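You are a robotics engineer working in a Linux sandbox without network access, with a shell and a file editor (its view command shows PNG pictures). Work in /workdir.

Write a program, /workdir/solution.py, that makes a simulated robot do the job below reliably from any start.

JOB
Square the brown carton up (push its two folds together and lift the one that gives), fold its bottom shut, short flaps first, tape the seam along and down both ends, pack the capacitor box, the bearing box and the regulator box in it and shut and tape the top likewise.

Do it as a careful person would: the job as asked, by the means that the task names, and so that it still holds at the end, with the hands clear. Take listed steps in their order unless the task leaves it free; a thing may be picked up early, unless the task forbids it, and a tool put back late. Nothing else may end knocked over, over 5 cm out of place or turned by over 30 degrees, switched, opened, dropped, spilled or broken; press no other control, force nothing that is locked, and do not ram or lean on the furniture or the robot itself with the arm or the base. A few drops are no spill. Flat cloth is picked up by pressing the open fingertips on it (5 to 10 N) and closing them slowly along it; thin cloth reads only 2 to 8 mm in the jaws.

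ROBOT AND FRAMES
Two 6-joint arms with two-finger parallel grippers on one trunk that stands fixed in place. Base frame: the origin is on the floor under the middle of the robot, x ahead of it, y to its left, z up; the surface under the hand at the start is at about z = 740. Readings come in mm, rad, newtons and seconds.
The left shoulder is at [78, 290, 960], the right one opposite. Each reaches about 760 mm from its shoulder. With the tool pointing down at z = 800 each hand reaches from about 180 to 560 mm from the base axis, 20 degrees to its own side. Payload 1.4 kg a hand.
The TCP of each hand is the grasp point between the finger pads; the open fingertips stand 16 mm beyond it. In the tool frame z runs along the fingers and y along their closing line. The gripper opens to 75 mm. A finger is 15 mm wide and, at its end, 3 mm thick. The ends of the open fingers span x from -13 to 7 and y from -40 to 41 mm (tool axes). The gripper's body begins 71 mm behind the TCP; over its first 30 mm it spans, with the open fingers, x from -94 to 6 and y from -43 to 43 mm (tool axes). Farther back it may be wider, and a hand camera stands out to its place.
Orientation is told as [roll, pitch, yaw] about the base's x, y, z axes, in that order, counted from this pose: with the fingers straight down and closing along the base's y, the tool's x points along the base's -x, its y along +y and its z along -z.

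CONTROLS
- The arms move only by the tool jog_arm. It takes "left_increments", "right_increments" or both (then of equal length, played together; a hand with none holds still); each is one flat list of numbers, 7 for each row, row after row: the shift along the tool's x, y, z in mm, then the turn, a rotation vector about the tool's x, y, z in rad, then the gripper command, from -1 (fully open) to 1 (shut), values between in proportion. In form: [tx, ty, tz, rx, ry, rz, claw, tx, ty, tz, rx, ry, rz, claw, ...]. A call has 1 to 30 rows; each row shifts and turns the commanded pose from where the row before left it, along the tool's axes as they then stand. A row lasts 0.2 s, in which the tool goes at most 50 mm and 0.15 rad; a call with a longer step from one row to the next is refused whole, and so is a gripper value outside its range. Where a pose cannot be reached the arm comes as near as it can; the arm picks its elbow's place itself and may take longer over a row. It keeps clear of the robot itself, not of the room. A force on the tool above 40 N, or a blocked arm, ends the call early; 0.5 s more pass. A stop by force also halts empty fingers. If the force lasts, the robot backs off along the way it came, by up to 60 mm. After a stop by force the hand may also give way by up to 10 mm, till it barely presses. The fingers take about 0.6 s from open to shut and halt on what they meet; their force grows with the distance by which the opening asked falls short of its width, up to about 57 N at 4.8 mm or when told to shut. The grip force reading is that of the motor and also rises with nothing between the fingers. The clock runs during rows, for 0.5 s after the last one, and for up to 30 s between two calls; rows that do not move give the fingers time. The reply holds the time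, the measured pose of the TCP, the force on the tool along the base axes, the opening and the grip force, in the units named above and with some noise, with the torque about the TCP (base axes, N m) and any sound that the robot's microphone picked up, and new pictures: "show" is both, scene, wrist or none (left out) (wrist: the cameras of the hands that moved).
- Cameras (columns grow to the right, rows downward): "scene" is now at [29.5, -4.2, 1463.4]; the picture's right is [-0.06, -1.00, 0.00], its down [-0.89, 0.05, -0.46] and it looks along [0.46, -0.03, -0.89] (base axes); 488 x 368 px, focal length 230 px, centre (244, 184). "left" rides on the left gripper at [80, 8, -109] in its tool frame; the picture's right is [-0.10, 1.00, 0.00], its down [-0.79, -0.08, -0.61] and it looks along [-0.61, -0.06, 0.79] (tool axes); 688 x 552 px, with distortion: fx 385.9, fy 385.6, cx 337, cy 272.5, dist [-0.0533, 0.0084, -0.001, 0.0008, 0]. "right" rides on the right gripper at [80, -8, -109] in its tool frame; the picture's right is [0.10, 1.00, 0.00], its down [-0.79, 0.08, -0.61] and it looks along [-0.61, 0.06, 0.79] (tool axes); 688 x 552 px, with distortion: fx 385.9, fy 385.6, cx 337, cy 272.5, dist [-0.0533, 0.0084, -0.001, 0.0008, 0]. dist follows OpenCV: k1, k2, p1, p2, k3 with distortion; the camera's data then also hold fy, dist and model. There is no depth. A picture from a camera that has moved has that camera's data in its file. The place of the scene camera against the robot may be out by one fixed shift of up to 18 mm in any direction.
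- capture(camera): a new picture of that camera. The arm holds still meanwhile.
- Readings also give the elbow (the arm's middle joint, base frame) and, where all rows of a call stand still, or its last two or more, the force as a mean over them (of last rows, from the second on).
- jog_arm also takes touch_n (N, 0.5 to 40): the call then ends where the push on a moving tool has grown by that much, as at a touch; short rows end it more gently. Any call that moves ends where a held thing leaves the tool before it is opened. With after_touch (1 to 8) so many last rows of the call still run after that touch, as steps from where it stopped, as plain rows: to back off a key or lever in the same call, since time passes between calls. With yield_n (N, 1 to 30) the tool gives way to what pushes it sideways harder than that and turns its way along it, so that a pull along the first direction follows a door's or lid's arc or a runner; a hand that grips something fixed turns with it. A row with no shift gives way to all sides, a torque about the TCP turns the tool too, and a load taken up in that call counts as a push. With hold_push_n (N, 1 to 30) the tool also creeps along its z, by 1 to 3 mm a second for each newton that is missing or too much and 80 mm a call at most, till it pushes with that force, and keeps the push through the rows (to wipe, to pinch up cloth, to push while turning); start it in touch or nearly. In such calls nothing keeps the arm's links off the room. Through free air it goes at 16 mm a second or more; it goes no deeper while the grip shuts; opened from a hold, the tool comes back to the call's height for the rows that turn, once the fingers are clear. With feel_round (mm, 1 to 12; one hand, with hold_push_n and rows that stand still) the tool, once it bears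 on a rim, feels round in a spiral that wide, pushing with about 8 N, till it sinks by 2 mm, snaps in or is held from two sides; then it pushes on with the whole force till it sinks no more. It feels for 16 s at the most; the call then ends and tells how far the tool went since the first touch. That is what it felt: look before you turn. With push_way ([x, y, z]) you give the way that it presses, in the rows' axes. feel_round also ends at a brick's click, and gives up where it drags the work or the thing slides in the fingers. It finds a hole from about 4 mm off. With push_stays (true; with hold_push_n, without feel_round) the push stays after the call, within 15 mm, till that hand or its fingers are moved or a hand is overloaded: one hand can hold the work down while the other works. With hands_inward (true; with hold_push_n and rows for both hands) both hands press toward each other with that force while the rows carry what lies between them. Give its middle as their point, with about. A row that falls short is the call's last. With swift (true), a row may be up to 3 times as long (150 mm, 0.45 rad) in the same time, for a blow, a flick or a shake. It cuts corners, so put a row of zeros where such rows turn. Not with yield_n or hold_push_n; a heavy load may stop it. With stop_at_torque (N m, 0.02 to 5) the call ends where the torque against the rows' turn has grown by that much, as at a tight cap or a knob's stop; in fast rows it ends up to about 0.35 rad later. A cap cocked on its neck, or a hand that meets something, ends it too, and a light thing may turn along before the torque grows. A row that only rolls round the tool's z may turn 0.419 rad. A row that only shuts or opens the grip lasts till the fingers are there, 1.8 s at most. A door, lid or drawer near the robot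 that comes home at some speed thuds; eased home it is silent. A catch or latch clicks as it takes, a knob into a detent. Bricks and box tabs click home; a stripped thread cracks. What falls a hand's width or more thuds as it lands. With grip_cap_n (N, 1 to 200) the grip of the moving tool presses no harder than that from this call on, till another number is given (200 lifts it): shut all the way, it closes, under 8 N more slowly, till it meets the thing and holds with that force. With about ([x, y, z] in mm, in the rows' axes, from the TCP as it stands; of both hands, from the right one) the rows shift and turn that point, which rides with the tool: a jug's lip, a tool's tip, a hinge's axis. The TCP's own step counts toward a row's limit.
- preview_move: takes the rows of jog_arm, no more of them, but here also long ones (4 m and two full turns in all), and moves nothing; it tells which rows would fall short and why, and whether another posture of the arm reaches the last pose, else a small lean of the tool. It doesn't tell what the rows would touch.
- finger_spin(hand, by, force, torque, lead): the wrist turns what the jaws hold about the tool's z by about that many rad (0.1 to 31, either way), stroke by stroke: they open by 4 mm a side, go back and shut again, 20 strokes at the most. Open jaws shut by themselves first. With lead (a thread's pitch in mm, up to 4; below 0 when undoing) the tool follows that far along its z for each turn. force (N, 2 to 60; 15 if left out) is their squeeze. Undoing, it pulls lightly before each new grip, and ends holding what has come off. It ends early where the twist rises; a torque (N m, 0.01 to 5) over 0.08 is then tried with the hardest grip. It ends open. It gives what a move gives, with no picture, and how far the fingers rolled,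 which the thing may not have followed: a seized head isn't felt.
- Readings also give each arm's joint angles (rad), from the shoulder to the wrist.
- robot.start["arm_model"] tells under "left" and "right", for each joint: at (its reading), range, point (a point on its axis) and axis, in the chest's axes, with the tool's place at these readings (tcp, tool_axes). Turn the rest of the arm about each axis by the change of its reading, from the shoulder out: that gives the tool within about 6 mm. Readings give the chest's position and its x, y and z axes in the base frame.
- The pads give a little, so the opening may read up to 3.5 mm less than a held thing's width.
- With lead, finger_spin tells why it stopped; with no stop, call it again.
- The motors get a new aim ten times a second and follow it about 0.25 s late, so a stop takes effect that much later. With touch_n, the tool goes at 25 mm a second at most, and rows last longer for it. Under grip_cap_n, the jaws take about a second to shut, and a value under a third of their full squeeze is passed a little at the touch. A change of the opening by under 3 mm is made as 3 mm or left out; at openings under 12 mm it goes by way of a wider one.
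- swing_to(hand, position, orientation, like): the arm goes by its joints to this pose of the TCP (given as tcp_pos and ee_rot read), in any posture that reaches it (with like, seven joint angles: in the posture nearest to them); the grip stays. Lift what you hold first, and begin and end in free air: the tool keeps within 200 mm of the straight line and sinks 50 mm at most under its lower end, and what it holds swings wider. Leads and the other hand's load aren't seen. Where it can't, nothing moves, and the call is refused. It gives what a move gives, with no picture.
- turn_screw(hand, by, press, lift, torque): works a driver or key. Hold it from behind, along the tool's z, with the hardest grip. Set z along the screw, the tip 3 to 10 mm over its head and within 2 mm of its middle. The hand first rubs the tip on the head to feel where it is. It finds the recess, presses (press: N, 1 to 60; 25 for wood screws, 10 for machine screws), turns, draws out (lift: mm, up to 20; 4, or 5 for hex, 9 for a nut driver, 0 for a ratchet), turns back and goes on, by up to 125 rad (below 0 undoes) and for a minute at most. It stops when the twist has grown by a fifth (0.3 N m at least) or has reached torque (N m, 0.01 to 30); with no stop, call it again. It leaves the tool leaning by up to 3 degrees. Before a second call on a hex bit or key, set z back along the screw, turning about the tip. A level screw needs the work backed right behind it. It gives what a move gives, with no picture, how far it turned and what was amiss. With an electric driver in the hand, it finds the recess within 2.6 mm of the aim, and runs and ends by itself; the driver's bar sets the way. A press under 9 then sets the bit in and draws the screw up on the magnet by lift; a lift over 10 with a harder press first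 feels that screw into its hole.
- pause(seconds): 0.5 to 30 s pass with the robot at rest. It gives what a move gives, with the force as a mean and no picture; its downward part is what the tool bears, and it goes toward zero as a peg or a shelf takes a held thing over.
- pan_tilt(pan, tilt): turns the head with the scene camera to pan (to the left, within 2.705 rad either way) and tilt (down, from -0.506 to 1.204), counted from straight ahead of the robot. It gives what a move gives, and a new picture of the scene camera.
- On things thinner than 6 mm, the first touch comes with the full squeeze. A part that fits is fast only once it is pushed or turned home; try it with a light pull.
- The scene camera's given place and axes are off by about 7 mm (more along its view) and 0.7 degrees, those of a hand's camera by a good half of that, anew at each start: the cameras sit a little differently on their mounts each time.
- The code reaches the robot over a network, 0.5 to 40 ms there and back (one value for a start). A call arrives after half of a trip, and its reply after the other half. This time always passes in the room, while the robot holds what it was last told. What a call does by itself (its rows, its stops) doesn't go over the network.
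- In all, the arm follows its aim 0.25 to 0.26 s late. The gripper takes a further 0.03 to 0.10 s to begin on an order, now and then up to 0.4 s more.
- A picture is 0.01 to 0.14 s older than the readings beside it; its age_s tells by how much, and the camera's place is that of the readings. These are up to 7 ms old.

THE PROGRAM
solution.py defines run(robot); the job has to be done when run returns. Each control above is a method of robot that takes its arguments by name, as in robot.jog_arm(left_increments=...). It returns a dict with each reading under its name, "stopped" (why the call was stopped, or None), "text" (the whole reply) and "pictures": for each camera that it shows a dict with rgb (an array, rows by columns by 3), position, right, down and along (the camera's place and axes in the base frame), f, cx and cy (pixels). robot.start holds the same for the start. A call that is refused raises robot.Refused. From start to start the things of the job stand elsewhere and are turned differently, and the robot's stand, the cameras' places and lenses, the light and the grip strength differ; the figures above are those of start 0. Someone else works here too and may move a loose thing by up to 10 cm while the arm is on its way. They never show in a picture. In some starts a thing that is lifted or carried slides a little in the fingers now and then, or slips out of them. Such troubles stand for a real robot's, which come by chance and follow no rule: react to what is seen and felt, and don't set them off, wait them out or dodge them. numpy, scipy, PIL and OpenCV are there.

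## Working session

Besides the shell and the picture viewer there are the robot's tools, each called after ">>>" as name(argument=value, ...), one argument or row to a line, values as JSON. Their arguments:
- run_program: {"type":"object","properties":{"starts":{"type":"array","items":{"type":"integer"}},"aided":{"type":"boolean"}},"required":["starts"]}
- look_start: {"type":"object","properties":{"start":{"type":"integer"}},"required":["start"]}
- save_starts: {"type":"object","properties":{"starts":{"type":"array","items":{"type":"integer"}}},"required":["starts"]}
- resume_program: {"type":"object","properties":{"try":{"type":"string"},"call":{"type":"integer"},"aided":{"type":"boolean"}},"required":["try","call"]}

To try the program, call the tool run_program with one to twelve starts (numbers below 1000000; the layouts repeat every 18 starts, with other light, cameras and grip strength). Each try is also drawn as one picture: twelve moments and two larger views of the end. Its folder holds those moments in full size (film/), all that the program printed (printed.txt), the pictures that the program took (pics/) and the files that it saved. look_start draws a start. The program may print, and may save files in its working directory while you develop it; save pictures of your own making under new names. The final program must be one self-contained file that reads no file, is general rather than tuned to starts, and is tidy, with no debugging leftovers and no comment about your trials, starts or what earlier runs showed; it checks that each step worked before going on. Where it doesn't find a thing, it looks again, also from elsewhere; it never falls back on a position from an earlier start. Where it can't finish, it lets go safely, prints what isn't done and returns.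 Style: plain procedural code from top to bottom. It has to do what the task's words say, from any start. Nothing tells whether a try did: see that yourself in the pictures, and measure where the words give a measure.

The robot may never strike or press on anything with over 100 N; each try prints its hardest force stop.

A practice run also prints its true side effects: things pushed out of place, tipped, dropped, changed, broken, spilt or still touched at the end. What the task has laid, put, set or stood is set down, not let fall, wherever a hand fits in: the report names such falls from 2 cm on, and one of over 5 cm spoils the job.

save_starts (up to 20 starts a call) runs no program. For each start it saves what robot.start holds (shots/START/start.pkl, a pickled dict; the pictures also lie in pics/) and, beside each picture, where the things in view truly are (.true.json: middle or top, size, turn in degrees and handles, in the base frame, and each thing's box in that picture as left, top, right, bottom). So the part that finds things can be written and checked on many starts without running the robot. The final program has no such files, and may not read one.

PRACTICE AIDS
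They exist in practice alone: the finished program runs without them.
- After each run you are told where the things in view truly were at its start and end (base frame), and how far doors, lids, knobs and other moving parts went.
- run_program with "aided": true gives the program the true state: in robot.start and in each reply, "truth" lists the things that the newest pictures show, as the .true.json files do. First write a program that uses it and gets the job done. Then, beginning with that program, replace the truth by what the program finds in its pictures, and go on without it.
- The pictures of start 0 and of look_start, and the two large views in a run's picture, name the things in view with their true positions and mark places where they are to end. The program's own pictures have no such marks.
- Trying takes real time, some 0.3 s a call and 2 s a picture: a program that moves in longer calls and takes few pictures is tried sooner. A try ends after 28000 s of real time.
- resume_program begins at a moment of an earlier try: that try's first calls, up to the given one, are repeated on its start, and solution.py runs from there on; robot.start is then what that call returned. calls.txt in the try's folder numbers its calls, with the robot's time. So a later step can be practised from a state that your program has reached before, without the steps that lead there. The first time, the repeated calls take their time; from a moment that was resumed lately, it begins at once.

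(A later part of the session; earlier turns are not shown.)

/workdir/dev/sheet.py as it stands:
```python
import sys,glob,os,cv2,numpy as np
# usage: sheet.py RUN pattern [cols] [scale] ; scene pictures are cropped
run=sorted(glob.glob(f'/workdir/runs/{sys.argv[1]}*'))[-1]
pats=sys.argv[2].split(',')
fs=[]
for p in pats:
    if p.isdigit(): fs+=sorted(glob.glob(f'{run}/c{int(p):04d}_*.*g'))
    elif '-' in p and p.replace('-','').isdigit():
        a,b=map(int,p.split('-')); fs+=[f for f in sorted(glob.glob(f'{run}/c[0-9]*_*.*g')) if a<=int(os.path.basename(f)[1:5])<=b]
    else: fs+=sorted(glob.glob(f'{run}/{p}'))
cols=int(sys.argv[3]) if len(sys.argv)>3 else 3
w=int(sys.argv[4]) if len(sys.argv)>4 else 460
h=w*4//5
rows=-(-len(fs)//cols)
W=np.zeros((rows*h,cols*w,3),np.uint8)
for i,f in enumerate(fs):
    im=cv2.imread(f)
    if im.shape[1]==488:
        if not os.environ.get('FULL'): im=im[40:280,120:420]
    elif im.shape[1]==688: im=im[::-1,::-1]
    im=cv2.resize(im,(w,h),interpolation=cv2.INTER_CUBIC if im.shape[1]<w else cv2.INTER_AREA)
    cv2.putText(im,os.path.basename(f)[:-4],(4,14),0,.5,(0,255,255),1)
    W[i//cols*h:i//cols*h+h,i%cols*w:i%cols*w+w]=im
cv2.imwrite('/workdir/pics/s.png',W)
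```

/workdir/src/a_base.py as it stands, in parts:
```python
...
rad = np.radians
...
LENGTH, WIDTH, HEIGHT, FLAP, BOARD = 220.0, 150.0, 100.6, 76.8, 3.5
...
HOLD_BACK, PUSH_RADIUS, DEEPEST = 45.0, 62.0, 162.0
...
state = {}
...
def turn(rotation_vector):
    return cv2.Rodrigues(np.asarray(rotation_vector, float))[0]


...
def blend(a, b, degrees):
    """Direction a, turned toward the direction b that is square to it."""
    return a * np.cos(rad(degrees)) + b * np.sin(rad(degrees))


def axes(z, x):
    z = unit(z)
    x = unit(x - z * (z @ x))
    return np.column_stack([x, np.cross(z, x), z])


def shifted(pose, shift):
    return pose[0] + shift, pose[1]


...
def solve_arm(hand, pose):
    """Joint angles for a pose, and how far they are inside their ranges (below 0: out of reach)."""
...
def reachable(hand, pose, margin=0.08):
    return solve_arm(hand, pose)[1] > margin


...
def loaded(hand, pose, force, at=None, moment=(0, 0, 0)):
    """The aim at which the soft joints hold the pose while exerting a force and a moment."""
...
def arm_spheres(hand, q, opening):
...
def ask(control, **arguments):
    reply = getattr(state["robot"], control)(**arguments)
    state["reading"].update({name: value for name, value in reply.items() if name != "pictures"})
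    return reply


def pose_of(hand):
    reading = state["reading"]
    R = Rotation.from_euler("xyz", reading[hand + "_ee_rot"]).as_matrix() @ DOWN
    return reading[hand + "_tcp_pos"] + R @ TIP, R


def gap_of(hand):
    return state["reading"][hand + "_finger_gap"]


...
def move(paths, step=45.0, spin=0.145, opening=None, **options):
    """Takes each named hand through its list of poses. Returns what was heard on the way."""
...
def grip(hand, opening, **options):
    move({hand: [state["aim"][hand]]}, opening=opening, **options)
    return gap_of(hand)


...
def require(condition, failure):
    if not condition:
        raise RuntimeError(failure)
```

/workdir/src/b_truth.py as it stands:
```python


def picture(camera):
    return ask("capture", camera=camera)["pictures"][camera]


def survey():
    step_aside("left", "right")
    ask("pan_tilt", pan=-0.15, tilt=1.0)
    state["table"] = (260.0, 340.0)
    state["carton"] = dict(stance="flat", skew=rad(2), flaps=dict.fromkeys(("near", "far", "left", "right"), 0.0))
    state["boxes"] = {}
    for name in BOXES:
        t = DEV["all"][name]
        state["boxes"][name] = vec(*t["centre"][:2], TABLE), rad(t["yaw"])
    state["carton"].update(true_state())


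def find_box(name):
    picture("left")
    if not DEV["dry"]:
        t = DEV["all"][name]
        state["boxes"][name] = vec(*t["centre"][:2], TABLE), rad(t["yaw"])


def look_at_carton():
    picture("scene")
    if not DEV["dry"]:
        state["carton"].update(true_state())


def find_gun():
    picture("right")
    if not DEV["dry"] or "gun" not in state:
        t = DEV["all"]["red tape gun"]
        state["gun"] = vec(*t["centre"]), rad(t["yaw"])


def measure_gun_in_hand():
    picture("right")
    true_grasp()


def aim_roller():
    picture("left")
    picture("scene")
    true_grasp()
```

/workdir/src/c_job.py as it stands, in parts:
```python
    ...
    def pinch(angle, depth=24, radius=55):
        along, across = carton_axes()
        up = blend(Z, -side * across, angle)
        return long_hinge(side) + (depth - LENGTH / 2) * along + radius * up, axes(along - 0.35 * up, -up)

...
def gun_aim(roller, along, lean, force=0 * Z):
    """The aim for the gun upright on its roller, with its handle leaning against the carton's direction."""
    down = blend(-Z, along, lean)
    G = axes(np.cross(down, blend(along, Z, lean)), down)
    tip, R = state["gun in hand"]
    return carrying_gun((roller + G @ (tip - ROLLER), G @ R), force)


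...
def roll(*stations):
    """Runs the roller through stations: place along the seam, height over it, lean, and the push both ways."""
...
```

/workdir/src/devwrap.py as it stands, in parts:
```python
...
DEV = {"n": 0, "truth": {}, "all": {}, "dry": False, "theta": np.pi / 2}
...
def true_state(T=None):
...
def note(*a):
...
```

```bash
/workdir/l
```

```text
/workdir/runs/049_start17
  0 == survey t=0 real=0 | w=2  [ 290. -100.  746.] yaw -90
  2 == clear_work_place t=3 real=2 | w=2  [ 290. -100.  746.] yaw -90
  22 == square_up t=31 real=20 | w=2  [ 290. -100.  746.] yaw -90
  27 span 354.8119816605212 | w=2  [ 426. -128.  759.] yaw -89 tilt [ 4.  0. 86.]
  28 span 345.8294437331607 | w=2  [ 426. -128.  760.] yaw -89 tilt [ 4. -0. 86.]
  29 span 358.33206511093994 | w=2  [ 426. -124.  783.] yaw -89 tilt [11.  0. 79.]
  30 span 169.85525779033856 | w=131  [436.   4. 805.] yaw -94
  33 == stand_up t=56 real=44 | w=68  [433. -73. 813.] yaw -93
  42 == fold_right_flap t=74 real=58 | w=57  [496. -80. 866.] yaw -96
  48 F 1.5 0.0 angle 13 r 64 | w=89 bf=2 br=9 [376. -20. 867.] yaw -90
  49 F 1.4 -0.3 angle 19 r 56 | w=93 bf=2 br=11 tf=2 [375. -14. 866.] yaw -90
  50 F 2.5 0.7 angle 22 r 56 | w=94 bf=2 br=14 tf=2 [375. -13. 866.] yaw -90
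  51 F 3.9 1.4 angle 27 r 59 | w=94 br=18 tf=2 [375. -13. 866.] yaw -90
  52 F 5.1 1.4 angle 32 r 60 | w=94 br=23 tf=2 [375. -12. 866.] yaw -90
  53 F 6.3 1.3 angle 38 r 62 | w=94 br=27 [376. -11. 866.] yaw -90
  54 F 7.4 1.0 angle 44 r 63 | w=94 br=34 tb=2 [376. -11. 866.] yaw -90
  55 F 8.5 0.6 angle 50 r 63 | w=93 br=40 tb=2 [377. -11. 866.] yaw -90
  56 F 9.6 0.2 angle 59 r 65 | w=93 br=48 tb=3 [378. -11. 866.] yaw -89
  57 F 10.0 -0.3 angle 78 r 67 | w=92 br=74 tb=2 [377. -11. 866.] yaw -89
  58 F 9.8 -0.9 angle 103 r 63 | w=90 bf=2 br=105 tf=2 [376. -14. 866.] yaw -89
  59 F 9.0 -0.8 angle 126 r 62 | w=87 bf=2 br=128 tf=2 [375. -19. 866.] yaw -89
  60 F 8.3 -0.6 angle 144 r 65 | w=86 bf=2 br=142 tf=2 [373. -23. 866.] yaw -91
  61 F 8.3 -0.8 angle 152 r 61 | w=85 bf=2 br=147 tf=3 [371. -24. 866.] yaw -91
  62 F 9.1 -0.4 angle 154 r 60 | w=85 bf=2 br=148 tf=3 [371. -25. 866.] yaw -91
  63 F 10.0 -0.0 angle 156 r 60 | w=85 bf=2 br=149 tf=2 [371. -26. 866.] yaw -92
  64 F 10.0 0.3 angle 156 r 60 | w=85 bf=2 br=149 tf=2 [371. -25. 866.] yaw -92
  65 F 10.0 0.6 angle 156 r 60 | w=85 bf=2 br=149 tf=2 [371. -25. 866.] yaw -92
  66 F 10.0 0.8 angle 157 r 60 | w=85 bf=2 br=150 tf=2 [371. -26. 866.] yaw -92
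  67 F 10.0 0.9 angle 162 r 60 | w=84 bf=2 br=154 tf=3 [370. -27. 866.] yaw -92
  72 == fold_left_flap t=114 real=107 | w=84 br=153 tf=2 [370. -27. 866.] yaw -92
  78 F 1.5 0.0 angle 12 r 64 | w=87 bl=5 br=121 [366. -23. 867.] yaw -91
  79 F 1.5 -0.4 angle 21 r 57 | w=87 bl=11 br=121 [366. -23. 867.] yaw -91
  80 F 2.3 0.5 angle 29 r 60 | w=87 bl=19 br=121 [367. -24. 867.] yaw -92
  81 F 3.2 0.6 angle 40 r 63 | w=87 bl=30 br=121 [367. -24. 867.] yaw -92
  82 F 3.8 0.3 angle 52 r 65 | w=87 bl=42 br=119 [367. -24. 867.] yaw -92
  83 F 4.3 -0.2 angle 62 r 65 | w=87 bl=53 br=109 [369. -25. 866.] yaw -92
  84 F 5.0 -0.6 angle 72 r 66 | w=87 bl=68 br=109 [368. -25. 866.] yaw -92
  85 F 5.7 -1.0 angle 79 r 65 | w=87 bl=78 br=99 [368. -25. 866.] yaw -92
  86 F 6.7 -1.2 angle 89 r 64 | w=87 bl=94 br=92 [367. -25. 866.] yaw -92
  87 F 7.4 -1.1 angle 112 r 62 | w=87 bl=126 br=92 [367. -25. 866.] yaw -92
  88 F 6.8 -0.7 angle 140 r 59 | w=88 bl=159 br=92 [367. -25. 866.] yaw -92
  89 F 5.7 -0.1 angle 162 r 62 | w=92 bl=172 br=92 [367. -18. 866.] yaw -91
  94 == take_gun t=145 real=141 | w=87 bl=93 br=92 [367. -24. 866.] yaw -91
  grasp [-38.3 -19.5 -25.7] [ 0.5 -3.   2.4]
  103 == crease_far_flap t=160 real=159 | w=87 bl=93 br=92 [367. -24. 866.] yaw -91
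  108 rolled [-1.5  0.3 -0.2] | w=87 bb=79 bl=93 br=92 tb=3 [ 418. -245.  866.] yaw -66
  112 == crease_near_flap t=180 real=188 | w=87 bb=40 bl=92 br=92 [ 411. -228.  866.] yaw -61
  116 rolled [1.1 2.6 0.9] | w=87 bb=40 bf=78 bl=92 br=92 tb=3 [ 420. -224.  866.] yaw -63
  120 == press_flaps t=194 real=208 | w=87 bb=40 bf=39 bl=92 br=92 tb=2 [ 429. -220.  866.] yaw -61
  123 == start_tape t=201 real=217 | w=87 bb=40 bf=38 bl=92 br=92 [ 416. -226.  867.] yaw -59
  grasp [-38.1 -16.1 -23.4] [ 0.5 -2.8  1.6]
  127 roll (124, -55, -10, -5, 0)  | w=87 bb=40 bf=38 bl=92 br=92 [ 416. -226.  867.] yaw -59 roller [121.   3. -48.] lean -11 true [128.   0. -50.]
  128 roll (124, -5, -5, -5, 0)  | w=87 bb=40 bf=38 bl=92 br=92 [ 416. -226.  867.] yaw -59 roller [121.   3.  -5.] lean -6 true [127.  -0.  -5.]
  129 roll (110, 18, -2, 0, 1)  | w=87 bb=38 bf=38 bl=92 br=92 [ 417. -226.  867.] yaw -59 roller [111.   3.  21.] lean -2 true [113.  -0.  21.]
  130 roll (30, 12, 0, 0, 16)  | w=87 bb=38 bf=43 bl=92 br=114 [ 417. -226.  866.] yaw -59 roller [ 70. -13.  -8.] lean 5 true [ 74. -14.  -6.]
  131 == hold_far_edge t=214 real=240 | w=87 bb=38 bf=43 bl=92 br=114 [ 417. -226.  866.] yaw -59
  134 == finish_tape t=220 real=250 | w=92 bb=2 bf=39 bl=92 br=135 tl=2 [ 365. -176.  873.] yaw -94 tilt [  3. -85.  -4.]
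  136 roll (-100, 12, 45, -1, 5)  | w=87 bb=5 bf=8 bl=92 br=96 [ 349. -151.  873.] yaw -106 tilt [  4. -85.  -3.] roller [-17.   6.  -2.] lean 30 true [-17.   4.  -5.]
  137 roll (-124, 0, 55, 3, 1)  | w=87 bb=3 bf=3 bl=92 br=93 [ 346. -153.  870.] yaw -106 tilt [  3. -87.  -1.] roller [-12.   7.  18.] lean 48 true [-12.   6.  14.]
  138 roll (-124, -35, 55, 4, 0)  | w=87 bb=2 bf=-7 bl=92 br=92 [ 344. -155.  868.] yaw -106 tilt [  2. -88.  -1.] roller [ 4. 13. -5.] lean 54 true [ 6. 13. -8.]
  139 roll (-124, -58, 55, 4, 0)  | w=87 bb=2 bf=-8 bl=95 br=92 [ 344. -155.  868.] yaw -106 tilt [  2. -88.  -1.] roller [  2.  13. -21.] lean 53 true [  3.  12. -24.]
  141 roll (-124, -58, 45, 4, 0)  | w=87 bb=4 bl=102 br=92 [ 344. -155.  870.] yaw -106 tilt [  2. -87.  -2.] roller [  3.  16. -38.] lean 44 true [  1.  15. -41.]
  142 roll (-124, -58, 35, 4, 0)  | w=87 bb=7 bf=8 bl=101 br=92 [ 346. -156.  874.] yaw -106 tilt [  2. -85.  -5.] roller [  5.  19. -47.] lean 34 true [  3.  16. -51.]
  143 roll (-124, -58, 25, 4, 0)  | w=87 bb=8 bf=8 bl=100 br=92 [ 346. -156.  874.] yaw -106 tilt [  2. -84.  -5.] roller [  1.  22. -52.] lean 24 true [ -1.  19. -55.]
  144 roll (-124, -58, 15, 4, 0)  | w=87 bb=13 bf=8 bl=99 br=92 [ 354. -159.  876.] yaw -104 tilt [  1. -81.  -9.] roller [ -3.  16. -59.] lean 16 true [ -4.  14. -61.]
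  145 roll (-165, 50, 25, 0, 0)  | w=87 bb=10 bf=5 bl=93 br=92 [ 348. -155.  875.] yaw -106 tilt [  1. -83.  -7.] roller [-67. -29.  50.] lean 15 true [-67. -34.  48.]
  145 == leave_tape t=242 real=302 | w=87 bb=10 bf=5 bl=93 br=92 [ 348. -155.  875.] yaw -106 tilt [  1. -83.  -7.]
  149 == rest_gun t=249 real=319 | w=87 bb=12 bf=7 bl=91 br=91 [320. 207. 922.] yaw -3 tilt [-51. -37. -10.]
  154 == turn_over t=264 real=343 | w=87 bb=12 bf=7 bl=91 br=91 [320. 208. 922.] yaw -3 tilt [-51. -37. -10.]
```

```bash
cd /workdir; ls runs/049*/c*png | xargs -n1 basename | tr '\n' ' '; python3 dev/sheet.py 049 33,42,72,94,120,123,125,126,131 3 460
```

```text
c0002_scene.png c0004_left.png c0014_left.png c0023_scene.png c0033_scene.png c0042_scene.png c0072_scene.png c0094_scene.png c0095_right.png c0097_right.png c0103_right.png c0112_scene.png c0120_scene.png c0123_scene.png c0125_left.png c0126_scene.png c0131_left.png c0140_left.png c0149_scene.png 
```

View /workdir/pics/s.png

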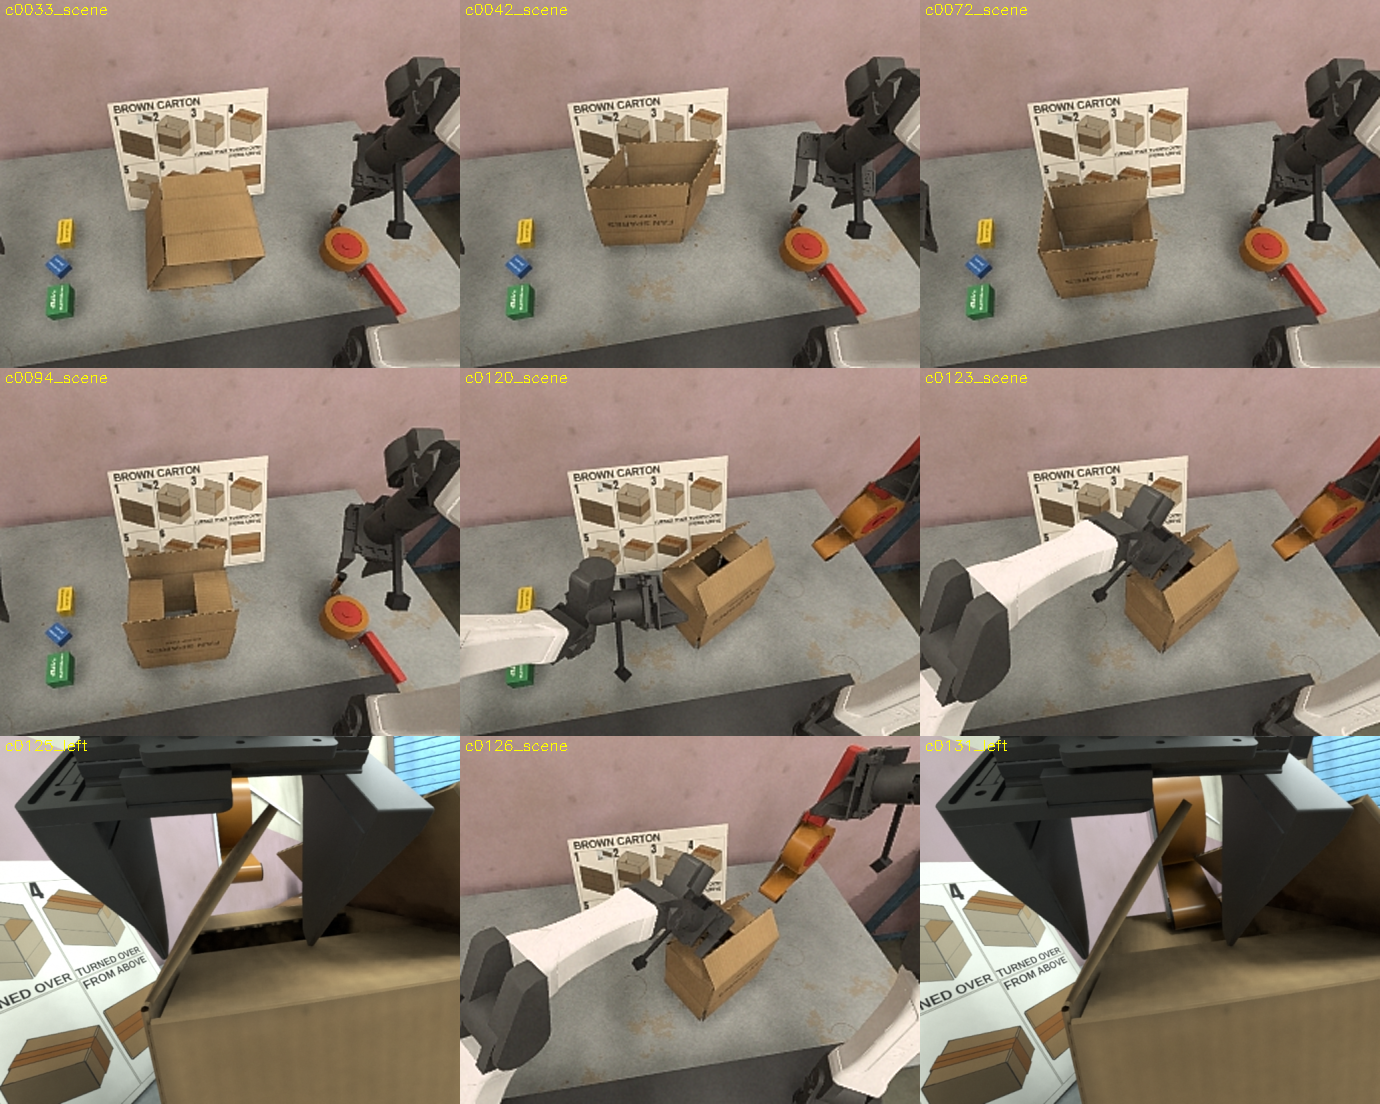

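```bash
cd /workdir/src; cat > util.py <<'E'
import glob,pickle,sys,os
for _f in ('a_base.py',os.environ.get('LOOK','b_truth.py'),'c_job.py','devwrap.py'): exec(compile(open('/workdir/src/'+_f).read(),'/workdir/src/'+_f,'exec'))
def rundir(n): return sorted(glob.glob(f'/workdir/runs/{int(n):03d}_*'))[-1]
def states(n):
    with open(rundir(n)+'/states.pkl','rb') as f:
        while True:
            try: k,kind,s,d,extra=pickle.load(f)
            except EOFError: return
            state.update(s); DEV.update(d); yield k,kind,extra
E
cat > tr <<'E'
#!/usr/bin/env python3
exec(open('/workdir/src/util.py').read())
a,b=map(int,sys.argv[2].split('-'))
for k,kind,extra in states(sys.argv[1]):
    if a<=k<=b and kind=='jog_arm':
        out=[]
        for h in ({'l':'left','r':'right'}[c] for c in sys.argv[3]):
            p=pose_of(h)[0]; t=true_state(); rel=turn(-t['yaw']*Z)@(p-t['at']) if t else p
            out+=[h[0],p.round(),'rel',rel.round(),'F',np.round(state['reading'][h+'_ft_force']),'g',gap_of(h)]
        note(*out)
E
chmod +x tr; ./tr 49 116-122 l; ./tr 49 34-41 r
```

```text
  116 l [ 335. -166.  937.] rel [-90. -49. 197.] F [-2. -0.  9.] g 2.8 | w=87 bb=40 bf=78 bl=92 br=92 tb=3 [ 420. -224.  866.] yaw -63
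  117 l [ 334. -170.  961.] rel [-89. -59. 221.] F [-0. -1.  0.] g 2.4 | w=87 bb=40 bf=45 bl=92 br=92 tb=2 [ 428. -219.  867.] yaw -61
  118 l [ 335. -169.  959.] rel [-89. -58. 219.] F [-0. -0. -1.] g 29.7 | w=87 bb=40 bf=39 bl=92 br=92 tb=2 [ 429. -219.  866.] yaw -61
  119 l [ 305. -116.  955.] rel [-151.  -58.  215.] F [ 1. -2. -0.] g 29.7 | w=87 bb=40 bf=39 bl=92 br=92 tb=2 [ 429. -219.  866.] yaw -61
  121 l [ 411. -184.  995.] rel [-40.   2. 255.] F [-5.  6. -2.] g 74.9 | w=87 bb=40 bf=39 bl=92 br=92 tb=2 [ 428. -220.  866.] yaw -61
  122 l [ 417. -177.  928.] rel [-42.  26. 188.] F [-2.  2. 18.] g 74.9 | w=87 bb=40 bf=38 bl=92 br=92 [ 416. -226.  867.] yaw -59
  34 r [288. -91. 896.] rel [  53. -144.  156.] F [ 1. -0.  2.] g 74.9 | w=68  [433. -73. 813.] yaw -93
  35 r [341. -97. 885.] rel [ 57. -91. 145.] F [-2. -1.  3.] g 74.9 | w=68  [433. -73. 813.] yaw -93
  36 r [341. -98. 886.] rel [ 68. -89. 146.] F [-1.  0. -1.] g 2.8 | w=64 bb=-6 [433. -71. 812.] yaw -94
  37 r [ 446. -162.  973.] rel [ 68.  21. 233.] F [-5. -3. -1.] g 2.4 | w=31 bb=-4 tf=3 [432. -92. 872.] yaw -96 tilt [  0. -76.  14.]
  38 r [ 450. -162.  970.] rel [ 67.  22. 230.] F [5. 1. 6.] g 2.4 | w=29 tf=4 tl=-2 [435. -93. 871.] yaw -96 tilt [  0. -79.  11.]
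  39 r [ 442. -162.  963.] rel [ 87.   5. 223.] F [ 0. -0.  1.] g 74.9 | w=52 tf=2 [449. -76. 878.] yaw -98 tilt [ -0. -74.  16.]
  40 r [ 429. -160. 1024.] rel [ 88. -68. 284.] F [4. 1. 2.] g 74.9 | w=56  [506. -80. 869.] yaw -97 tilt [  0. -87.  -3.]
  41 r [ 333. -360. 1001.] rel [ 296. -133.  261.] F [ 2. -0.  1.] g 74.9 | w=57  [496. -80. 866.] yaw -96
```

```bash
cd /workdir; cut -c1-120 runs/036*/log.txt | sed -n '11,24p;36,50p'; cut -c1-120 runs/037*/log.txt | head -12
```

```text
161 50 w=87 bb=50 bl=96 br=104 [438. -91. 866.] u [ 0.69 -0.73  0.  ] v [ 0. -0. -1.]
    [2.39 5.83 2.65] [-1.1  1.5  9.1] [-0.19, -0.04, 0.19] 2.8
162 65 w=87 bb=66 bl=96 br=104 [440. -93. 866.] u [ 0.69 -0.73 -0.  ] v [-0. -0. -1.]
    [2.95 7.2  4.82] [-0.3  0.6  8.5] [-0.2, -0.13, 0.25] 2.8
163 80 w=87 bb=81 bl=96 br=104 [440. -94. 866.] u [ 0.68 -0.73  0.  ] v [-0. -0. -1.]
    [3.13 8.58 7.51] [-1.6  3.8  7.7] [-0.3, -0.27, 0.03] 2.8
164 90 w=88 bb=81 bl=96 br=104 [ 434. -113.  875.] u [ 0.64 -0.77  0.01] v [ 0.08  0.05 -1.  ]
    [-0.97 -6.43 25.84] [-4.3  3.7 23.3] [0.07, 2.79, -0.44] 3.1
168 out w=88 bb=43 bl=96 br=104 [ 431. -106.  866.] u [ 0.66 -0.75  0.  ] v [ 0. -0. -1.]
170 at w=88 bb=43 bl=96 br=104 [ 431. -106.  866.] u [ 0.66 -0.75  0.  ] v [ 0. -0. -1.]
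2.4
172 0 w=87 bb=43 bl=96 br=104 [ 435. -106.  866.] u [ 0.63 -0.78  0.  ] v [-0. -0. -1.]
    [-5.07  2.26 -4.96] [-0.1 -0.2  6.7] [-0.27, -0.17, 0.05] 2.4
173 10 w=88 bb=43 bf=9 bl=96 br=104 [ 436. -106.  866.] u [ 0.63 -0.78  0.  ] v [ 0. -0. -1.]
179 90 w=87 bb=43 bf=83 bl=96 br=104 tb=5 tr=2 [447. -97. 871.] u [ 0.65 -0.76  0.02] v [-0.01 -0.04 -1.  ]
    [-8.66 -2.63 18.57] [-4.8  3.3 15.1] [1.59, -0.31, 0.36] 2.8
183 out w=87 bb=43 bf=43 bl=96 br=104 tb=2 [444. -97. 866.] u [ 0.65 -0.76  0.  ] v [-0. -0. -1.]
187 (45, 0) w=87 bb=43 bf=48 bl=96 br=104 tb=2 [444. -97. 866.] u [ 0.65 -0.76  0.  ] v [-0. -0. -1.]
    [419.13 -69.81 977.35] [0.5 0.7 2.2]
188 (25, 3) w=87 bb=54 bf=60 bl=96 br=104 tb=2 [444. -97. 866.] u [ 0.65 -0.76 -0.  ] v [-0. -0. -1.]
    [420.06 -71.08 960.23] [-0.7  0.2  3.4]
189 (10, 6) w=87 bb=66 bf=74 bl=96 br=104 [443. -98. 866.] u [ 0.65 -0.76  0.  ] v [ 0. -0. -1.]
    [421.91 -72.18 947.84] [-1.5  1.   7.9]
190 (0, 12) w=87 bb=81 bf=85 bl=96 br=104 [443. -98. 866.] u [ 0.65 -0.76  0.  ] v [ 0. -0. -1.]
    [422.34 -69.93 935.43] [-0.6  0.5 14.8]
191 (0, 16) w=87 bb=91 bf=90 bl=96 br=104 [443. -98. 866.] u [ 0.65 -0.76  0.  ] v [ 0. -0. -1.]
    [421.54 -69.59 929.23] [ 0.3  0.  16.9]
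195  r [ 262.7 -493.1  765. ] lag [ 0.06 -2.54  4.  ] [-0.8  0.2  0.2] F [-2.3 -0.4  4.2] gap 74.9
196  r [ 263.7 -494.4  764.4] lag [ 1.06 -3.84  3.4 ] [-0.8 -0.1 -0.3] F [0.3 1.9 1.5] gap 22.0
```

```bash
cd /workdir/src && ./sub c_job.py <<'E'
    end = goal + turn(-np.pi / 2 * along) @ wall / 2
...
turn(-rad(55) * along) @ R)]})
===>
    edge = carton["at"] + (HEIGHT / 2 + FLAP) * across
    foot = goal - turn(-np.pi / 2 * along) @ wall / 2 - BOARD * across

    def tipped(angle):
        way = min(angle / 70, 1)
        pivot = edge + way * (foot - edge) + (12 * np.sin(np.pi * way) + 6 * np.sin(2 * rad(angle))) * Z
        return pivot + turn(-rad(angle) * along) @ (start - edge), turn(-rad(min(angle, 76)) * along) @ R

    move({"right": [tipped(angle) for angle in (14, 28, 42, 56, 70)]}, step=25, spin=0.1)
    move({"right": [tipped(80), tipped(90)]}, step=12)
    note("tipped")
    grip("right", 60)
    move({"right": [(tipped(90)[0] + 55 * Z, turn(-rad(55) * along) @ R)]})
=====
        return tip, axes(
===>
        return tip - np.interp(angle, (60, 120), (22, 8)) * X, axes(
=====
40 * out + 10 * Z))}, opening=60)
===>
40 * out + 10 * Z))}, opening=45)
=====
(50, 90), (60, 15))
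===>
(40, 80), (45, 15))
=====
        angle = reached
        if angle > DEEPEST - 3:
===>
        angle, gain = reached, reached - angle
        if angle > DEEPEST - 3 or (angle > 148 and gain < 3):
=====
depth=24, radius=55
===>
depth=19, radius=61
=====
(0, 0, 10, 20, 35, 50, 65, 78)]}, step=10, spin=0.1)
===>
(0, 0, 10, 20, 35, 50, 65, 82)]}, step=10, spin=0.1)
    if carry:
        ask("pause", seconds=8)
=====
pinch(78)[1]
===>
pinch(82)[1]
=====
    move({"left": [loaded("left", (top - 40 * along + height * Z, R), -force * Z)
...
step=12)
===>
    for height, force, opening in ((46, 0, 75), (38, 2, 60), (24, 5, 50), (0, 12, 50), (0, 16, 50)):
        move({"left": [loaded("left", (top - 40 * along + height * Z, R), -force * Z)]}, step=12, opening=opening)
        note("press", (pose_of("left")[0] - top) @ np.cross(Z, along))
=====
    roll((150, -55, -10, 0, 0), (135, -55, -10, 0, 0), (124, -55, -10, -5, 0))
    roll((124, -30, -10, -5, 0), (124, -5, -5, -5, 0))
===>
    roll((150, -55, -10, 0, 0), (135, -55, -10, 0, 0), (124, -55, -10, -5, 0))
    require("rip" in roll((124, -30, -10, -5, 0), (124, -5, -5, -5, 0)), "the tape did not take")
E
./mk 12 049 33 | grep -v "{'carton"
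```

```text
dry end 146 calls 191 s 
```

>>> resume_program(
  try="049_start17",
  call=33,
  aided=true,
)

```text
start 17: the program ran to its end; ended at 214 s after 92 calls; force stops 0; side effects: spares back bottom is still touched; pk gun is still touched; picture: runs/050_start17/film.png
truly, at the start (base frame, mm): brown carton middle [290.0, -25.0, 742.0], turned -90.0 degrees; capacitor box middle [392.0, 158.0, 758.0], turned -68.0 degrees; brown carton inside top [245.0, -25.0, 818.0], turned -90.0 degrees; bearing box middle [414.0, 297.0, 754.0], turned 44.0 degrees; regulator box middle [501.0, 176.0, 762.0], turned 169.0 degrees; brown carton left wall middle [290.0, 10.0, 748.0], turned to 2.0 degrees (shut 90.0, open 0.0); brown carton front bottom flap middle [201.0, -25.0, 742.0], turned to 0.0 degrees (shut 90.0, open 0.0); brown carton left bottom flap middle [205.0, 10.0, 748.0], turned to 0.0 degrees (shut 90.0, open 0.0); brown carton back wall middle [290.0, -175.0, 751.0], turned to 178.0 degrees (shut 90.0, open 0.0); brown carton back bottom flap middle [201.0, -175.0, 751.0], turned to 0.0 degrees (shut 90.0, open 0.0); brown carton left top flap middle [375.0, 10.0, 748.0], turned to 0.0 degrees (shut 90.0, open 0.0); brown carton front top flap middle [379.0, -25.0, 742.0], turned to 0.0 degrees (shut 90.0, open 0.0); brown carton back top flap middle [379.0, -175.0, 751.0], turned to 0.0 degrees (shut 90.0, open 0.0); carton leaflet middle [669.0, -100.0, 873.0], turned -90.0 degrees; red tape gun middle [304.0, -466.0, 769.0], turned 10.0 degrees
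truly, at the end (base frame, mm): brown carton middle [355.0, -274.0, 880.0], turned -64.0 degrees; brown carton inside top [428.0, -238.0, 917.0], turned -64.0 degrees; brown carton left bottom flap middle [395.0, -175.0, 918.0], turned to 92.3 degrees (shut 90.0, open 0.0); brown carton back bottom flap middle [470.0, -224.0, 936.0], turned to 64.3 degrees (shut 90.0, open 0.0); red tape gun middle [505.0, -416.0, 1047.0], turned 116.0 degrees; brown carton left wall middle [376.0, -142.0, 873.0], turned to 87.4 degrees (shut 90.0, open 0.0); brown carton back wall middle [495.0, -212.0, 865.0], turned to 92.6 degrees (shut 90.0, open 0.0); brown carton front bottom flap middle [385.0, -259.0, 957.0], turned to 41.0 degrees (shut 90.0, open 0.0); brown carton right bottom flap middle [464.0, -306.0, 920.0], turned to 89.0 degrees (shut 90.0, open 0.0); brown carton left top flap middle [369.0, -146.0, 788.0], turned to 0.0 degrees (shut 90.0, open 0.0); brown carton back top flap middle [485.0, -217.0, 777.0], turned to 4.6 degrees (shut 90.0, open 0.0); brown carton right wall middle [475.0, -343.0, 873.0], turned to 87.4 degrees (shut 90.0, open 0.0); brown carton front top flap middle [348.0, -277.0, 792.0], turned to 0.9 degrees (shut 90.0, open 0.0); carton leaflet middle [669.0, -100.0, 873.0], turned -90.0 degrees
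truly, parts that move: brown carton left wall turns from 90 (shut) to 0 (open) degrees: 2 at the start, 2 to 131.2 on the way, 87.4 at the end; brown carton front bottom flap turns from 90 (shut) to 0 (open) degrees: 0 at the start, 0 to 83.3 on the way, 41 at the end; brown carton left bottom flap turns from 90 (shut) to 0 (open) degrees: 0 at the start, -0.1 to 172 on the way, 92.3 at the end; brown carton back wall turns from 90 (shut) to 0 (open) degrees: 178 at the start, 48.8 to 178 on the way, 92.6 at the end; brown carton back bottom flap turns from 90 (shut) to 0 (open) degrees: 0 at the start, -5.1 to 84.7 on the way, 64.3 at the end; brown carton left top flap turns from 90 (shut) to 0 (open) degrees: 0 at the start, 0 to 0 on the way, 0 at the end; brown carton front top flap turns from 90 (shut) to 0 (open) degrees: 0 at the start, -1.3 to 1.8 on the way, 0.9 at the end; brown carton back top flap turns from 90 (shut) to 0 (open) degrees: 0 at the start, 0 to 4.6 on the way, 4.6 at the end
```

```bash
/workdir/l | cut -c1-170
```

```text
/workdir/runs/050_start17
  33 == stand_up t=56 real=0 | w=68  [433. -73. 813.] yaw -93
  38 tipped | w=69 bb=5 [ 362. -123.  867.] yaw -94
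  42 == fold_right_flap t=76 real=14 | w=69  [ 362. -123.  866.] yaw -95
  48 F 1.5 0.0 angle 11 r 63 | w=88 bf=2 br=14 [371. -34. 869.] yaw -90
  49 F 1.6 -0.2 angle 20 r 62 | w=89 bf=2 br=23 [370. -32. 869.] yaw -90
  50 F 2.4 -0.1 angle 30 r 61 | w=89 bf=2 br=32 [370. -32. 869.] yaw -90
  51 F 3.1 0.1 angle 42 r 61 | w=89 bf=2 br=42 [371. -31. 869.] yaw -90
  52 F 3.6 0.2 angle 53 r 61 | w=89 bf=2 br=53 [371. -31. 869.] yaw -90
  53 F 4.2 0.2 angle 65 r 61 | w=89 bf=2 br=66 [371. -31. 869.] yaw -90
  54 F 4.7 0.3 angle 79 r 60 | w=90 bf=2 br=81 [371. -29. 869.] yaw -90
  55 F 5.0 0.5 angle 96 r 59 | w=90 bf=2 br=99 [371. -29. 869.] yaw -90
  56 F 5.0 0.9 angle 113 r 65 | w=87 bf=2 br=113 [370. -34. 868.] yaw -90
  57 F 5.0 0.2 angle 131 r 64 | w=87 bf=2 br=128 [369. -35. 868.] yaw -91
  58 F 4.9 -0.1 angle 146 r 63 | w=86 bf=2 br=140 [367. -37. 868.] yaw -92
  59 F 5.1 -0.2 angle 157 r 62 | w=85 bf=2 br=147 [365. -39. 868.] yaw -92
  60 F 5.7 -0.1 angle 160 r 60 | w=85 bf=2 br=149 [365. -39. 868.] yaw -92
  65 == fold_left_flap t=109 real=50 | w=87 br=99 [367. -36. 866.] yaw -92
  71 F 1.5 0.0 angle 9 r 65 | w=87 bl=3 br=98 [367. -28. 866.] yaw -92
  72 F 1.8 -0.4 angle 19 r 59 | w=87 bl=11 br=98 [367. -28. 866.] yaw -92
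  73 F 2.5 0.1 angle 28 r 58 | w=87 bl=18 br=98 [367. -28. 866.] yaw -92
  74 F 3.3 0.7 angle 39 r 61 | w=87 bl=29 br=98 [367. -28. 866.] yaw -92
  75 F 3.9 0.6 angle 50 r 63 | w=87 bl=41 br=96 [368. -28. 866.] yaw -92
  76 F 4.5 0.3 angle 61 r 64 | w=87 bl=54 br=94 tb=2 [369. -28. 866.] yaw -92
  77 F 5.1 -0.1 angle 72 r 65 | w=87 bl=70 br=87 [368. -28. 866.] yaw -92
  78 F 5.7 -0.5 angle 87 r 64 | w=87 bl=92 br=85 [368. -28. 867.] yaw -92
  79 F 5.9 -0.7 angle 105 r 61 | w=87 bl=116 br=85 [368. -28. 866.] yaw -92
  80 F 5.8 -0.4 angle 127 r 63 | w=88 bl=143 br=81 [369. -28. 866.] yaw -92
  81 F 5.3 -0.3 angle 153 r 60 | w=91 bl=167 br=81 [369. -23. 866.] yaw -92
  82 F 4.4 0.1 angle 164 r 65 | w=92 bl=172 br=81 [367. -18. 866.] yaw -91
  87 == take_gun t=140 real=80 | w=88 bl=92 br=81 [367. -22. 866.] yaw -91
  grasp [-40.7 -19.8 -23.4] [ 0.5 -2.8  1.9]
  95 == crease_far_flap t=154 real=92 | w=88 bl=92 br=81 [367. -22. 866.] yaw -91
  101 rolled [-1.4  0.4  0.7] | w=91 bb=85 bl=92 br=89 tb=4 [ 420. -248.  866.] yaw -66
  105 == crease_near_flap t=182 real=124 | w=90 bb=46 bl=92 br=87 [ 415. -248.  866.] yaw -67
  109 rolled [0.9 2.4 0.2] | w=89 bb=46 bf=83 bl=92 br=89 tb=3 [ 425. -245.  867.] yaw -68
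  113 == press_flaps t=197 real=143 | w=88 bb=46 bf=41 bl=92 br=88 tb=2 [ 432. -245.  866.] yaw -67
  115 press 3.4590122070791085 | w=88 bb=47 bf=41 bl=92 br=88 [ 422. -247.  866.] yaw -65
  116 press 4.8674900482811605 | w=88 bb=49 bf=41 bl=92 br=88 [ 416. -249.  866.] yaw -64
  117 press 5.137676824266096 | w=88 bb=52 bf=41 bl=92 br=88 [ 411. -252.  866.] yaw -63
  118 press 7.9706030699698225 | w=88 bb=56 bf=41 bl=92 br=88 tb=2 [ 415. -250.  868.] yaw -63
  119 press 13.086882040146985 | w=88 bb=60 bf=41 bl=92 br=89 tb=3 [ 420. -248.  871.] yaw -63 tilt [  0. -87.  -3.]
  120 == start_tape t=207 real=154 | w=88 bb=60 bf=41 bl=92 br=89 tb=3 [ 420. -248.  871.] yaw -63 tilt [  0. -87.  -3.]
  grasp [-39.9 -17.1 -21.6] [ 0.5 -2.5  1.3]
  124 roll (124, -55, -10, -5, 0)  | w=87 bb=62 bf=41 bl=92 br=89 tb=4 [ 424. -244.  872.] yaw -63 tilt [  0. -86.  -4.] roller [123.  -2. -53.] lean -11 true [126.  -4. 
  125 roll (124, -5, -5, -5, 0)  | w=87 bb=64 bf=41 bl=92 br=89 tb=5 [ 425. -243.  873.] yaw -64 tilt [  0. -84.  -6.] roller [122.  -4. -13.] lean -6 true [127.  -6. -14
Traceback (most recent call last):
  File "solution.py", line 974, in run
    STEPS[i]()
    ~~~~~~~~^^
  File "solution.py", line 712, in start_tape
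    require("rip" in roll((124, -30, -10, -5, 0), (124, -5, -5, -5, 0)), "the tape did not take")
    ~~~~~~~^^^^^^^^^^^^^^^^^^^^^^^^^^^^^^^^^^^^^^^^^^^^^^^^^^^^^^^^^^^^^^^^^^^^^^^^^^^^^^^^^^^^^^
  File "solution.py", line 258, in require
    raise RuntimeError(failure)
RuntimeError: the tape did not take

  125 failed | w=87 bb=64 bf=41 bl=92 br=89 tb=5 [ 425. -243.  873.] yaw -64 tilt [  0. -84.  -6.]
```

```bash
cd /workdir/src && ./sub c_job.py <<'E'
    if carry:
        ask("pause", seconds=8)
===>
    ask("pause", seconds=20)
=====
    R = axes(along - Z, -along)
===>
    R = axes(along - Z, -along)
    top = top - 7 * np.cross(Z, along)
=====
    for height, force, opening in
===>
    picture("left")
    for height, force, opening in
=====
    move({"left": [pinch(0)]}, step=20)
===>
    picture("left")
    move({"left": [pinch(0)]}, step=20)
E
./mk 7 050 105 | grep -v "{'carton"; tail -3 ../runs/050*/calls.txt; head -3 ../runs/050*/calls.txt | cut -c1-100
```

```text
finish_tape/inv {'arms': (19, 137, '(8, 42)')}
dry end 154 calls 85 s 
123 207.9 s capture
124 211.8 s jog_arm
125 213.7 s jog_arm
1 2.2 s jog_arm
2 3.3 s pan_tilt
3 5.4 s jog_arm
```

>>> resume_program(
  try="050_start17",
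  call=105,
  aided=true,
)

```text
start 17: the program ran to its end; ended at 242 s after 27 calls; force stops 0; side effects: pk gun is still touched; picture: runs/051_start17/film.png
truly, at the start (base frame, mm): brown carton middle [290.0, -25.0, 742.0], turned -90.0 degrees; capacitor box middle [392.0, 158.0, 758.0], turned -68.0 degrees; brown carton inside top [245.0, -25.0, 818.0], turned -90.0 degrees; bearing box middle [414.0, 297.0, 754.0], turned 44.0 degrees; regulator box middle [501.0, 176.0, 762.0], turned 169.0 degrees; brown carton left wall middle [290.0, 10.0, 748.0], turned to 2.0 degrees (shut 90.0, open 0.0); brown carton front bottom flap middle [201.0, -25.0, 742.0], turned to 0.0 degrees (shut 90.0, open 0.0); brown carton left bottom flap middle [205.0, 10.0, 748.0], turned to 0.0 degrees (shut 90.0, open 0.0); brown carton back wall middle [290.0, -175.0, 751.0], turned to 178.0 degrees (shut 90.0, open 0.0); brown carton back bottom flap middle [201.0, -175.0, 751.0], turned to 0.0 degrees (shut 90.0, open 0.0); brown carton left top flap middle [375.0, 10.0, 748.0], turned to 0.0 degrees (shut 90.0, open 0.0); brown carton front top flap middle [379.0, -25.0, 742.0], turned to 0.0 degrees (shut 90.0, open 0.0); brown carton back top flap middle [379.0, -175.0, 751.0], turned to 0.0 degrees (shut 90.0, open 0.0); carton leaflet middle [669.0, -100.0, 873.0], turned -90.0 degrees; red tape gun middle [304.0, -466.0, 769.0], turned 10.0 degrees
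truly, at the end (base frame, mm): brown carton middle [361.0, -271.0, 866.0], turned -67.0 degrees; brown carton inside top [432.0, -242.0, 911.0], turned -67.0 degrees; brown carton left bottom flap middle [403.0, -176.0, 912.0], turned to 92.3 degrees (shut 90.0, open 0.0); red tape gun middle [468.0, -335.0, 1075.0], turned -71.0 degrees; brown carton left wall middle [389.0, -140.0, 866.0], turned to 88.5 degrees (shut 90.0, open 0.0); brown carton front bottom flap middle [396.0, -257.0, 917.0], turned to 90.3 degrees (shut 90.0, open 0.0); brown carton back bottom flap middle [469.0, -230.0, 917.0], turned to 90.4 degrees (shut 90.0, open 0.0); brown carton back wall middle [504.0, -216.0, 866.0], turned to 91.5 degrees (shut 90.0, open 0.0); brown carton left top flap middle [389.0, -140.0, 782.0], turned to 0.0 degrees (shut 90.0, open 0.0); brown carton front top flap middle [360.0, -272.0, 778.0], turned to -1.1 degrees (shut 90.0, open 0.0); carton leaflet middle [669.0, -100.0, 873.0], turned -90.0 degrees
truly, parts that move: brown carton left wall turns from 90 (shut) to 0 (open) degrees: 2 at the start, 2 to 92.4 on the way, 88.5 at the end; brown carton front bottom flap turns from 90 (shut) to 0 (open) degrees: 0 at the start, 0 to 90.3 on the way, 90.3 at the end; brown carton left bottom flap turns from 90 (shut) to 0 (open) degrees: 0 at the start, -0.1 to 172 on the way, 92.3 at the end; brown carton back wall turns from 90 (shut) to 0 (open) degrees: 178 at the start, 87.6 to 178 on the way, 91.5 at the end; brown carton back bottom flap turns from 90 (shut) to 0 (open) degrees: 0 at the start, -5.1 to 90.4 on the way, 90.4 at the end; brown carton left top flap turns from 90 (shut) to 0 (open) degrees: 0 at the start, 0 to 0 on the way, 0 at the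 end; brown carton front top flap turns from 90 (shut) to 0 (open) degrees: 0 at the start, -1.4 to 1.8 on the way, -1.1 at the end; brown carton back top flap turns from 90 (shut) to 0 (open) degrees: 0 at the start, 0 to 4.2 on the way, 2 at the end
```

```bash
/workdir/l | cut -c1-190
```

```text
/workdir/runs/051_start17
  105 == crease_near_flap t=182 real=0 | w=90 bb=46 bl=92 br=87 [ 415. -248.  866.] yaw -67
  111 rolled [0.7 2.3 0.2] | w=89 bb=46 bf=84 bl=92 br=89 tb=3 [ 426. -245.  866.] yaw -69
  115 == press_flaps t=218 real=43 | w=88 bb=46 bf=46 bl=92 br=88 tb=2 [ 432. -244.  866.] yaw -67
  118 press 3.1398015413733056 | w=88 bb=48 bf=53 bl=92 br=88 [ 431. -244.  866.] yaw -67
  119 press 2.9606909611244094 | w=88 bb=60 bf=64 bl=92 br=88 [ 431. -244.  866.] yaw -67
  120 press 1.699234807441135 | w=88 bb=77 bf=77 bl=92 br=89 [ 431. -244.  866.] yaw -67
  121 press 0.1434649888223292 | w=88 bb=90 bf=89 bl=92 br=90 [ 431. -244.  866.] yaw -67
  122 press -0.6404751228288671 | w=88 bb=90 bf=89 bl=92 br=90 [ 431. -244.  866.] yaw -67
  123 == start_tape t=228 real=53 | w=88 bb=90 bf=89 bl=92 br=90 [ 431. -244.  866.] yaw -67
  grasp [-39.7 -17.2 -21.9] [ 0.5 -2.6  2.1]
  127 roll (124, -55, -10, -5, 0) heard: rip | w=88 bb=90 bf=89 bl=92 br=90 [ 431. -244.  866.] yaw -67 roller [121.   3. -49.] lean -11 true [126.   2. -50.]
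  128 roll (124, -5, -5, -5, 0) heard: rip | w=88 bb=90 bf=89 bl=92 br=90 [ 431. -244.  866.] yaw -67 roller [120.   1.  -6.] lean -6 true [126.   0.  -7.]
  129 roll (110, 18, -2, 0, 1)  | w=88 bb=90 bf=89 bl=92 br=90 [ 431. -244.  866.] yaw -67 roller [112.   3.  19.] lean -2 true [114.   2.  19.]
  ## 130 ['heard: rip, rip']
  130 roll (30, 12, 0, 0, 16) heard: rip, rip | w=88 bb=90 bf=90 bl=92 br=90 tb=2 [ 432. -244.  866.] yaw -67 roller [55. -4.  9.] lean 4 true [60. -2. 12.]
  131 == hold_far_edge t=241 real=70 | w=88 bb=90 bf=90 bl=92 br=90 tb=2 [ 432. -244.  866.] yaw -67
Traceback (most recent call last):
  File "solution.py", line 976, in run
    STEPS[i]()
    ~~~~~~~~^^
  File "solution.py", line 725, in hold_far_edge
    move({"left": route("left", shifted(hold, 25 * Z))}, opening=0)
                  ~~~~~^^^^^^^^^^^^^^^^^^^^^^^^^^^^^^^
  File "solution.py", line 224, in route
    raise RuntimeError(f"the {hand} hand cannot reach {goal[0].round()}")
RuntimeError: the left hand cannot reach [ 456. -147.  944.]

  132 failed | w=88 bb=90 bf=90 bl=92 br=90 tb=2 [ 432. -244.  866.] yaw -67
```

```bash
cd /workdir/src
./sub c_job.py <<'E'
    hold = top - 80 * along + 60 * across, axes(blend(blend(along, -across, 45), -Z, 24), -Z)
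===>
    gun_arm = np.vstack([arm_spheres("right", solve_arm("right", gun_aim(top - place * along + height * Z, along, lean))[0], 22)
                         for place, height, lean in ((124, 8, 55), (124, -58, 55), (160, -50, 25))])
    choices = []
    for back, yaw, pitch in itertools.product((90, 65), (30, 38, 46, 54), (20, 28)):
        pose = top - back * along + 60 * across, axes(blend(blend(along, -across, yaw), -Z, pitch), -Z)
        q, margin = solve_arm("left", loaded("left", pose, -10 * Z))
        if margin > 0.08 and reachable("left", shifted(pose, 25 * Z)):
            choices.append((gap_between(arm_spheres("left", q, 0), gun_arm), pose, back, yaw, pitch))
    note([(round(c[0]), *c[2:]) for c in choices])
    hold = max(choices, key=lambda choice: choice[0])[1]
=====
(24, 5, 50), (0, 12, 50), (0, 16, 50)):
===>
(24, 5, 50), (0, 13, 50)):
=====
seconds=20
===>
seconds=6
=====
(50, 12, 0, 0, 8), (40, 12, 0, 0, 14), (30, 12, 0, 0, 16))
===>
(50, 12, 0, -2, 8), (35, 12, 0, -2, 12))
=====
roll((0, 12, 5, -1, 8), (-70, 12, 30, -1, 6), (-100, 12, 45, -1, 5))
===>
roll((0, 12, 5, -2, 8), (-70, 12, 30, -1.5, 6), (-100, 12, 45, -1.5, 5))
E
./sub a_base.py <<'E'
# ---------------------------------------------------------------- moving
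===>
def gap_between(some, others):
    return (np.linalg.norm(some[:, None, :3] - others[:, :3], axis=2) - some[:, None, 3] - others[:, 3]).min()


# ---------------------------------------------------------------- moving
E
./mk 5 051 131 | grep -v "{'carton"
```

```text
finish_tape/inv {'arms': (24, 137, '(9, 42)')}
dry end 165 calls 72 s 
```

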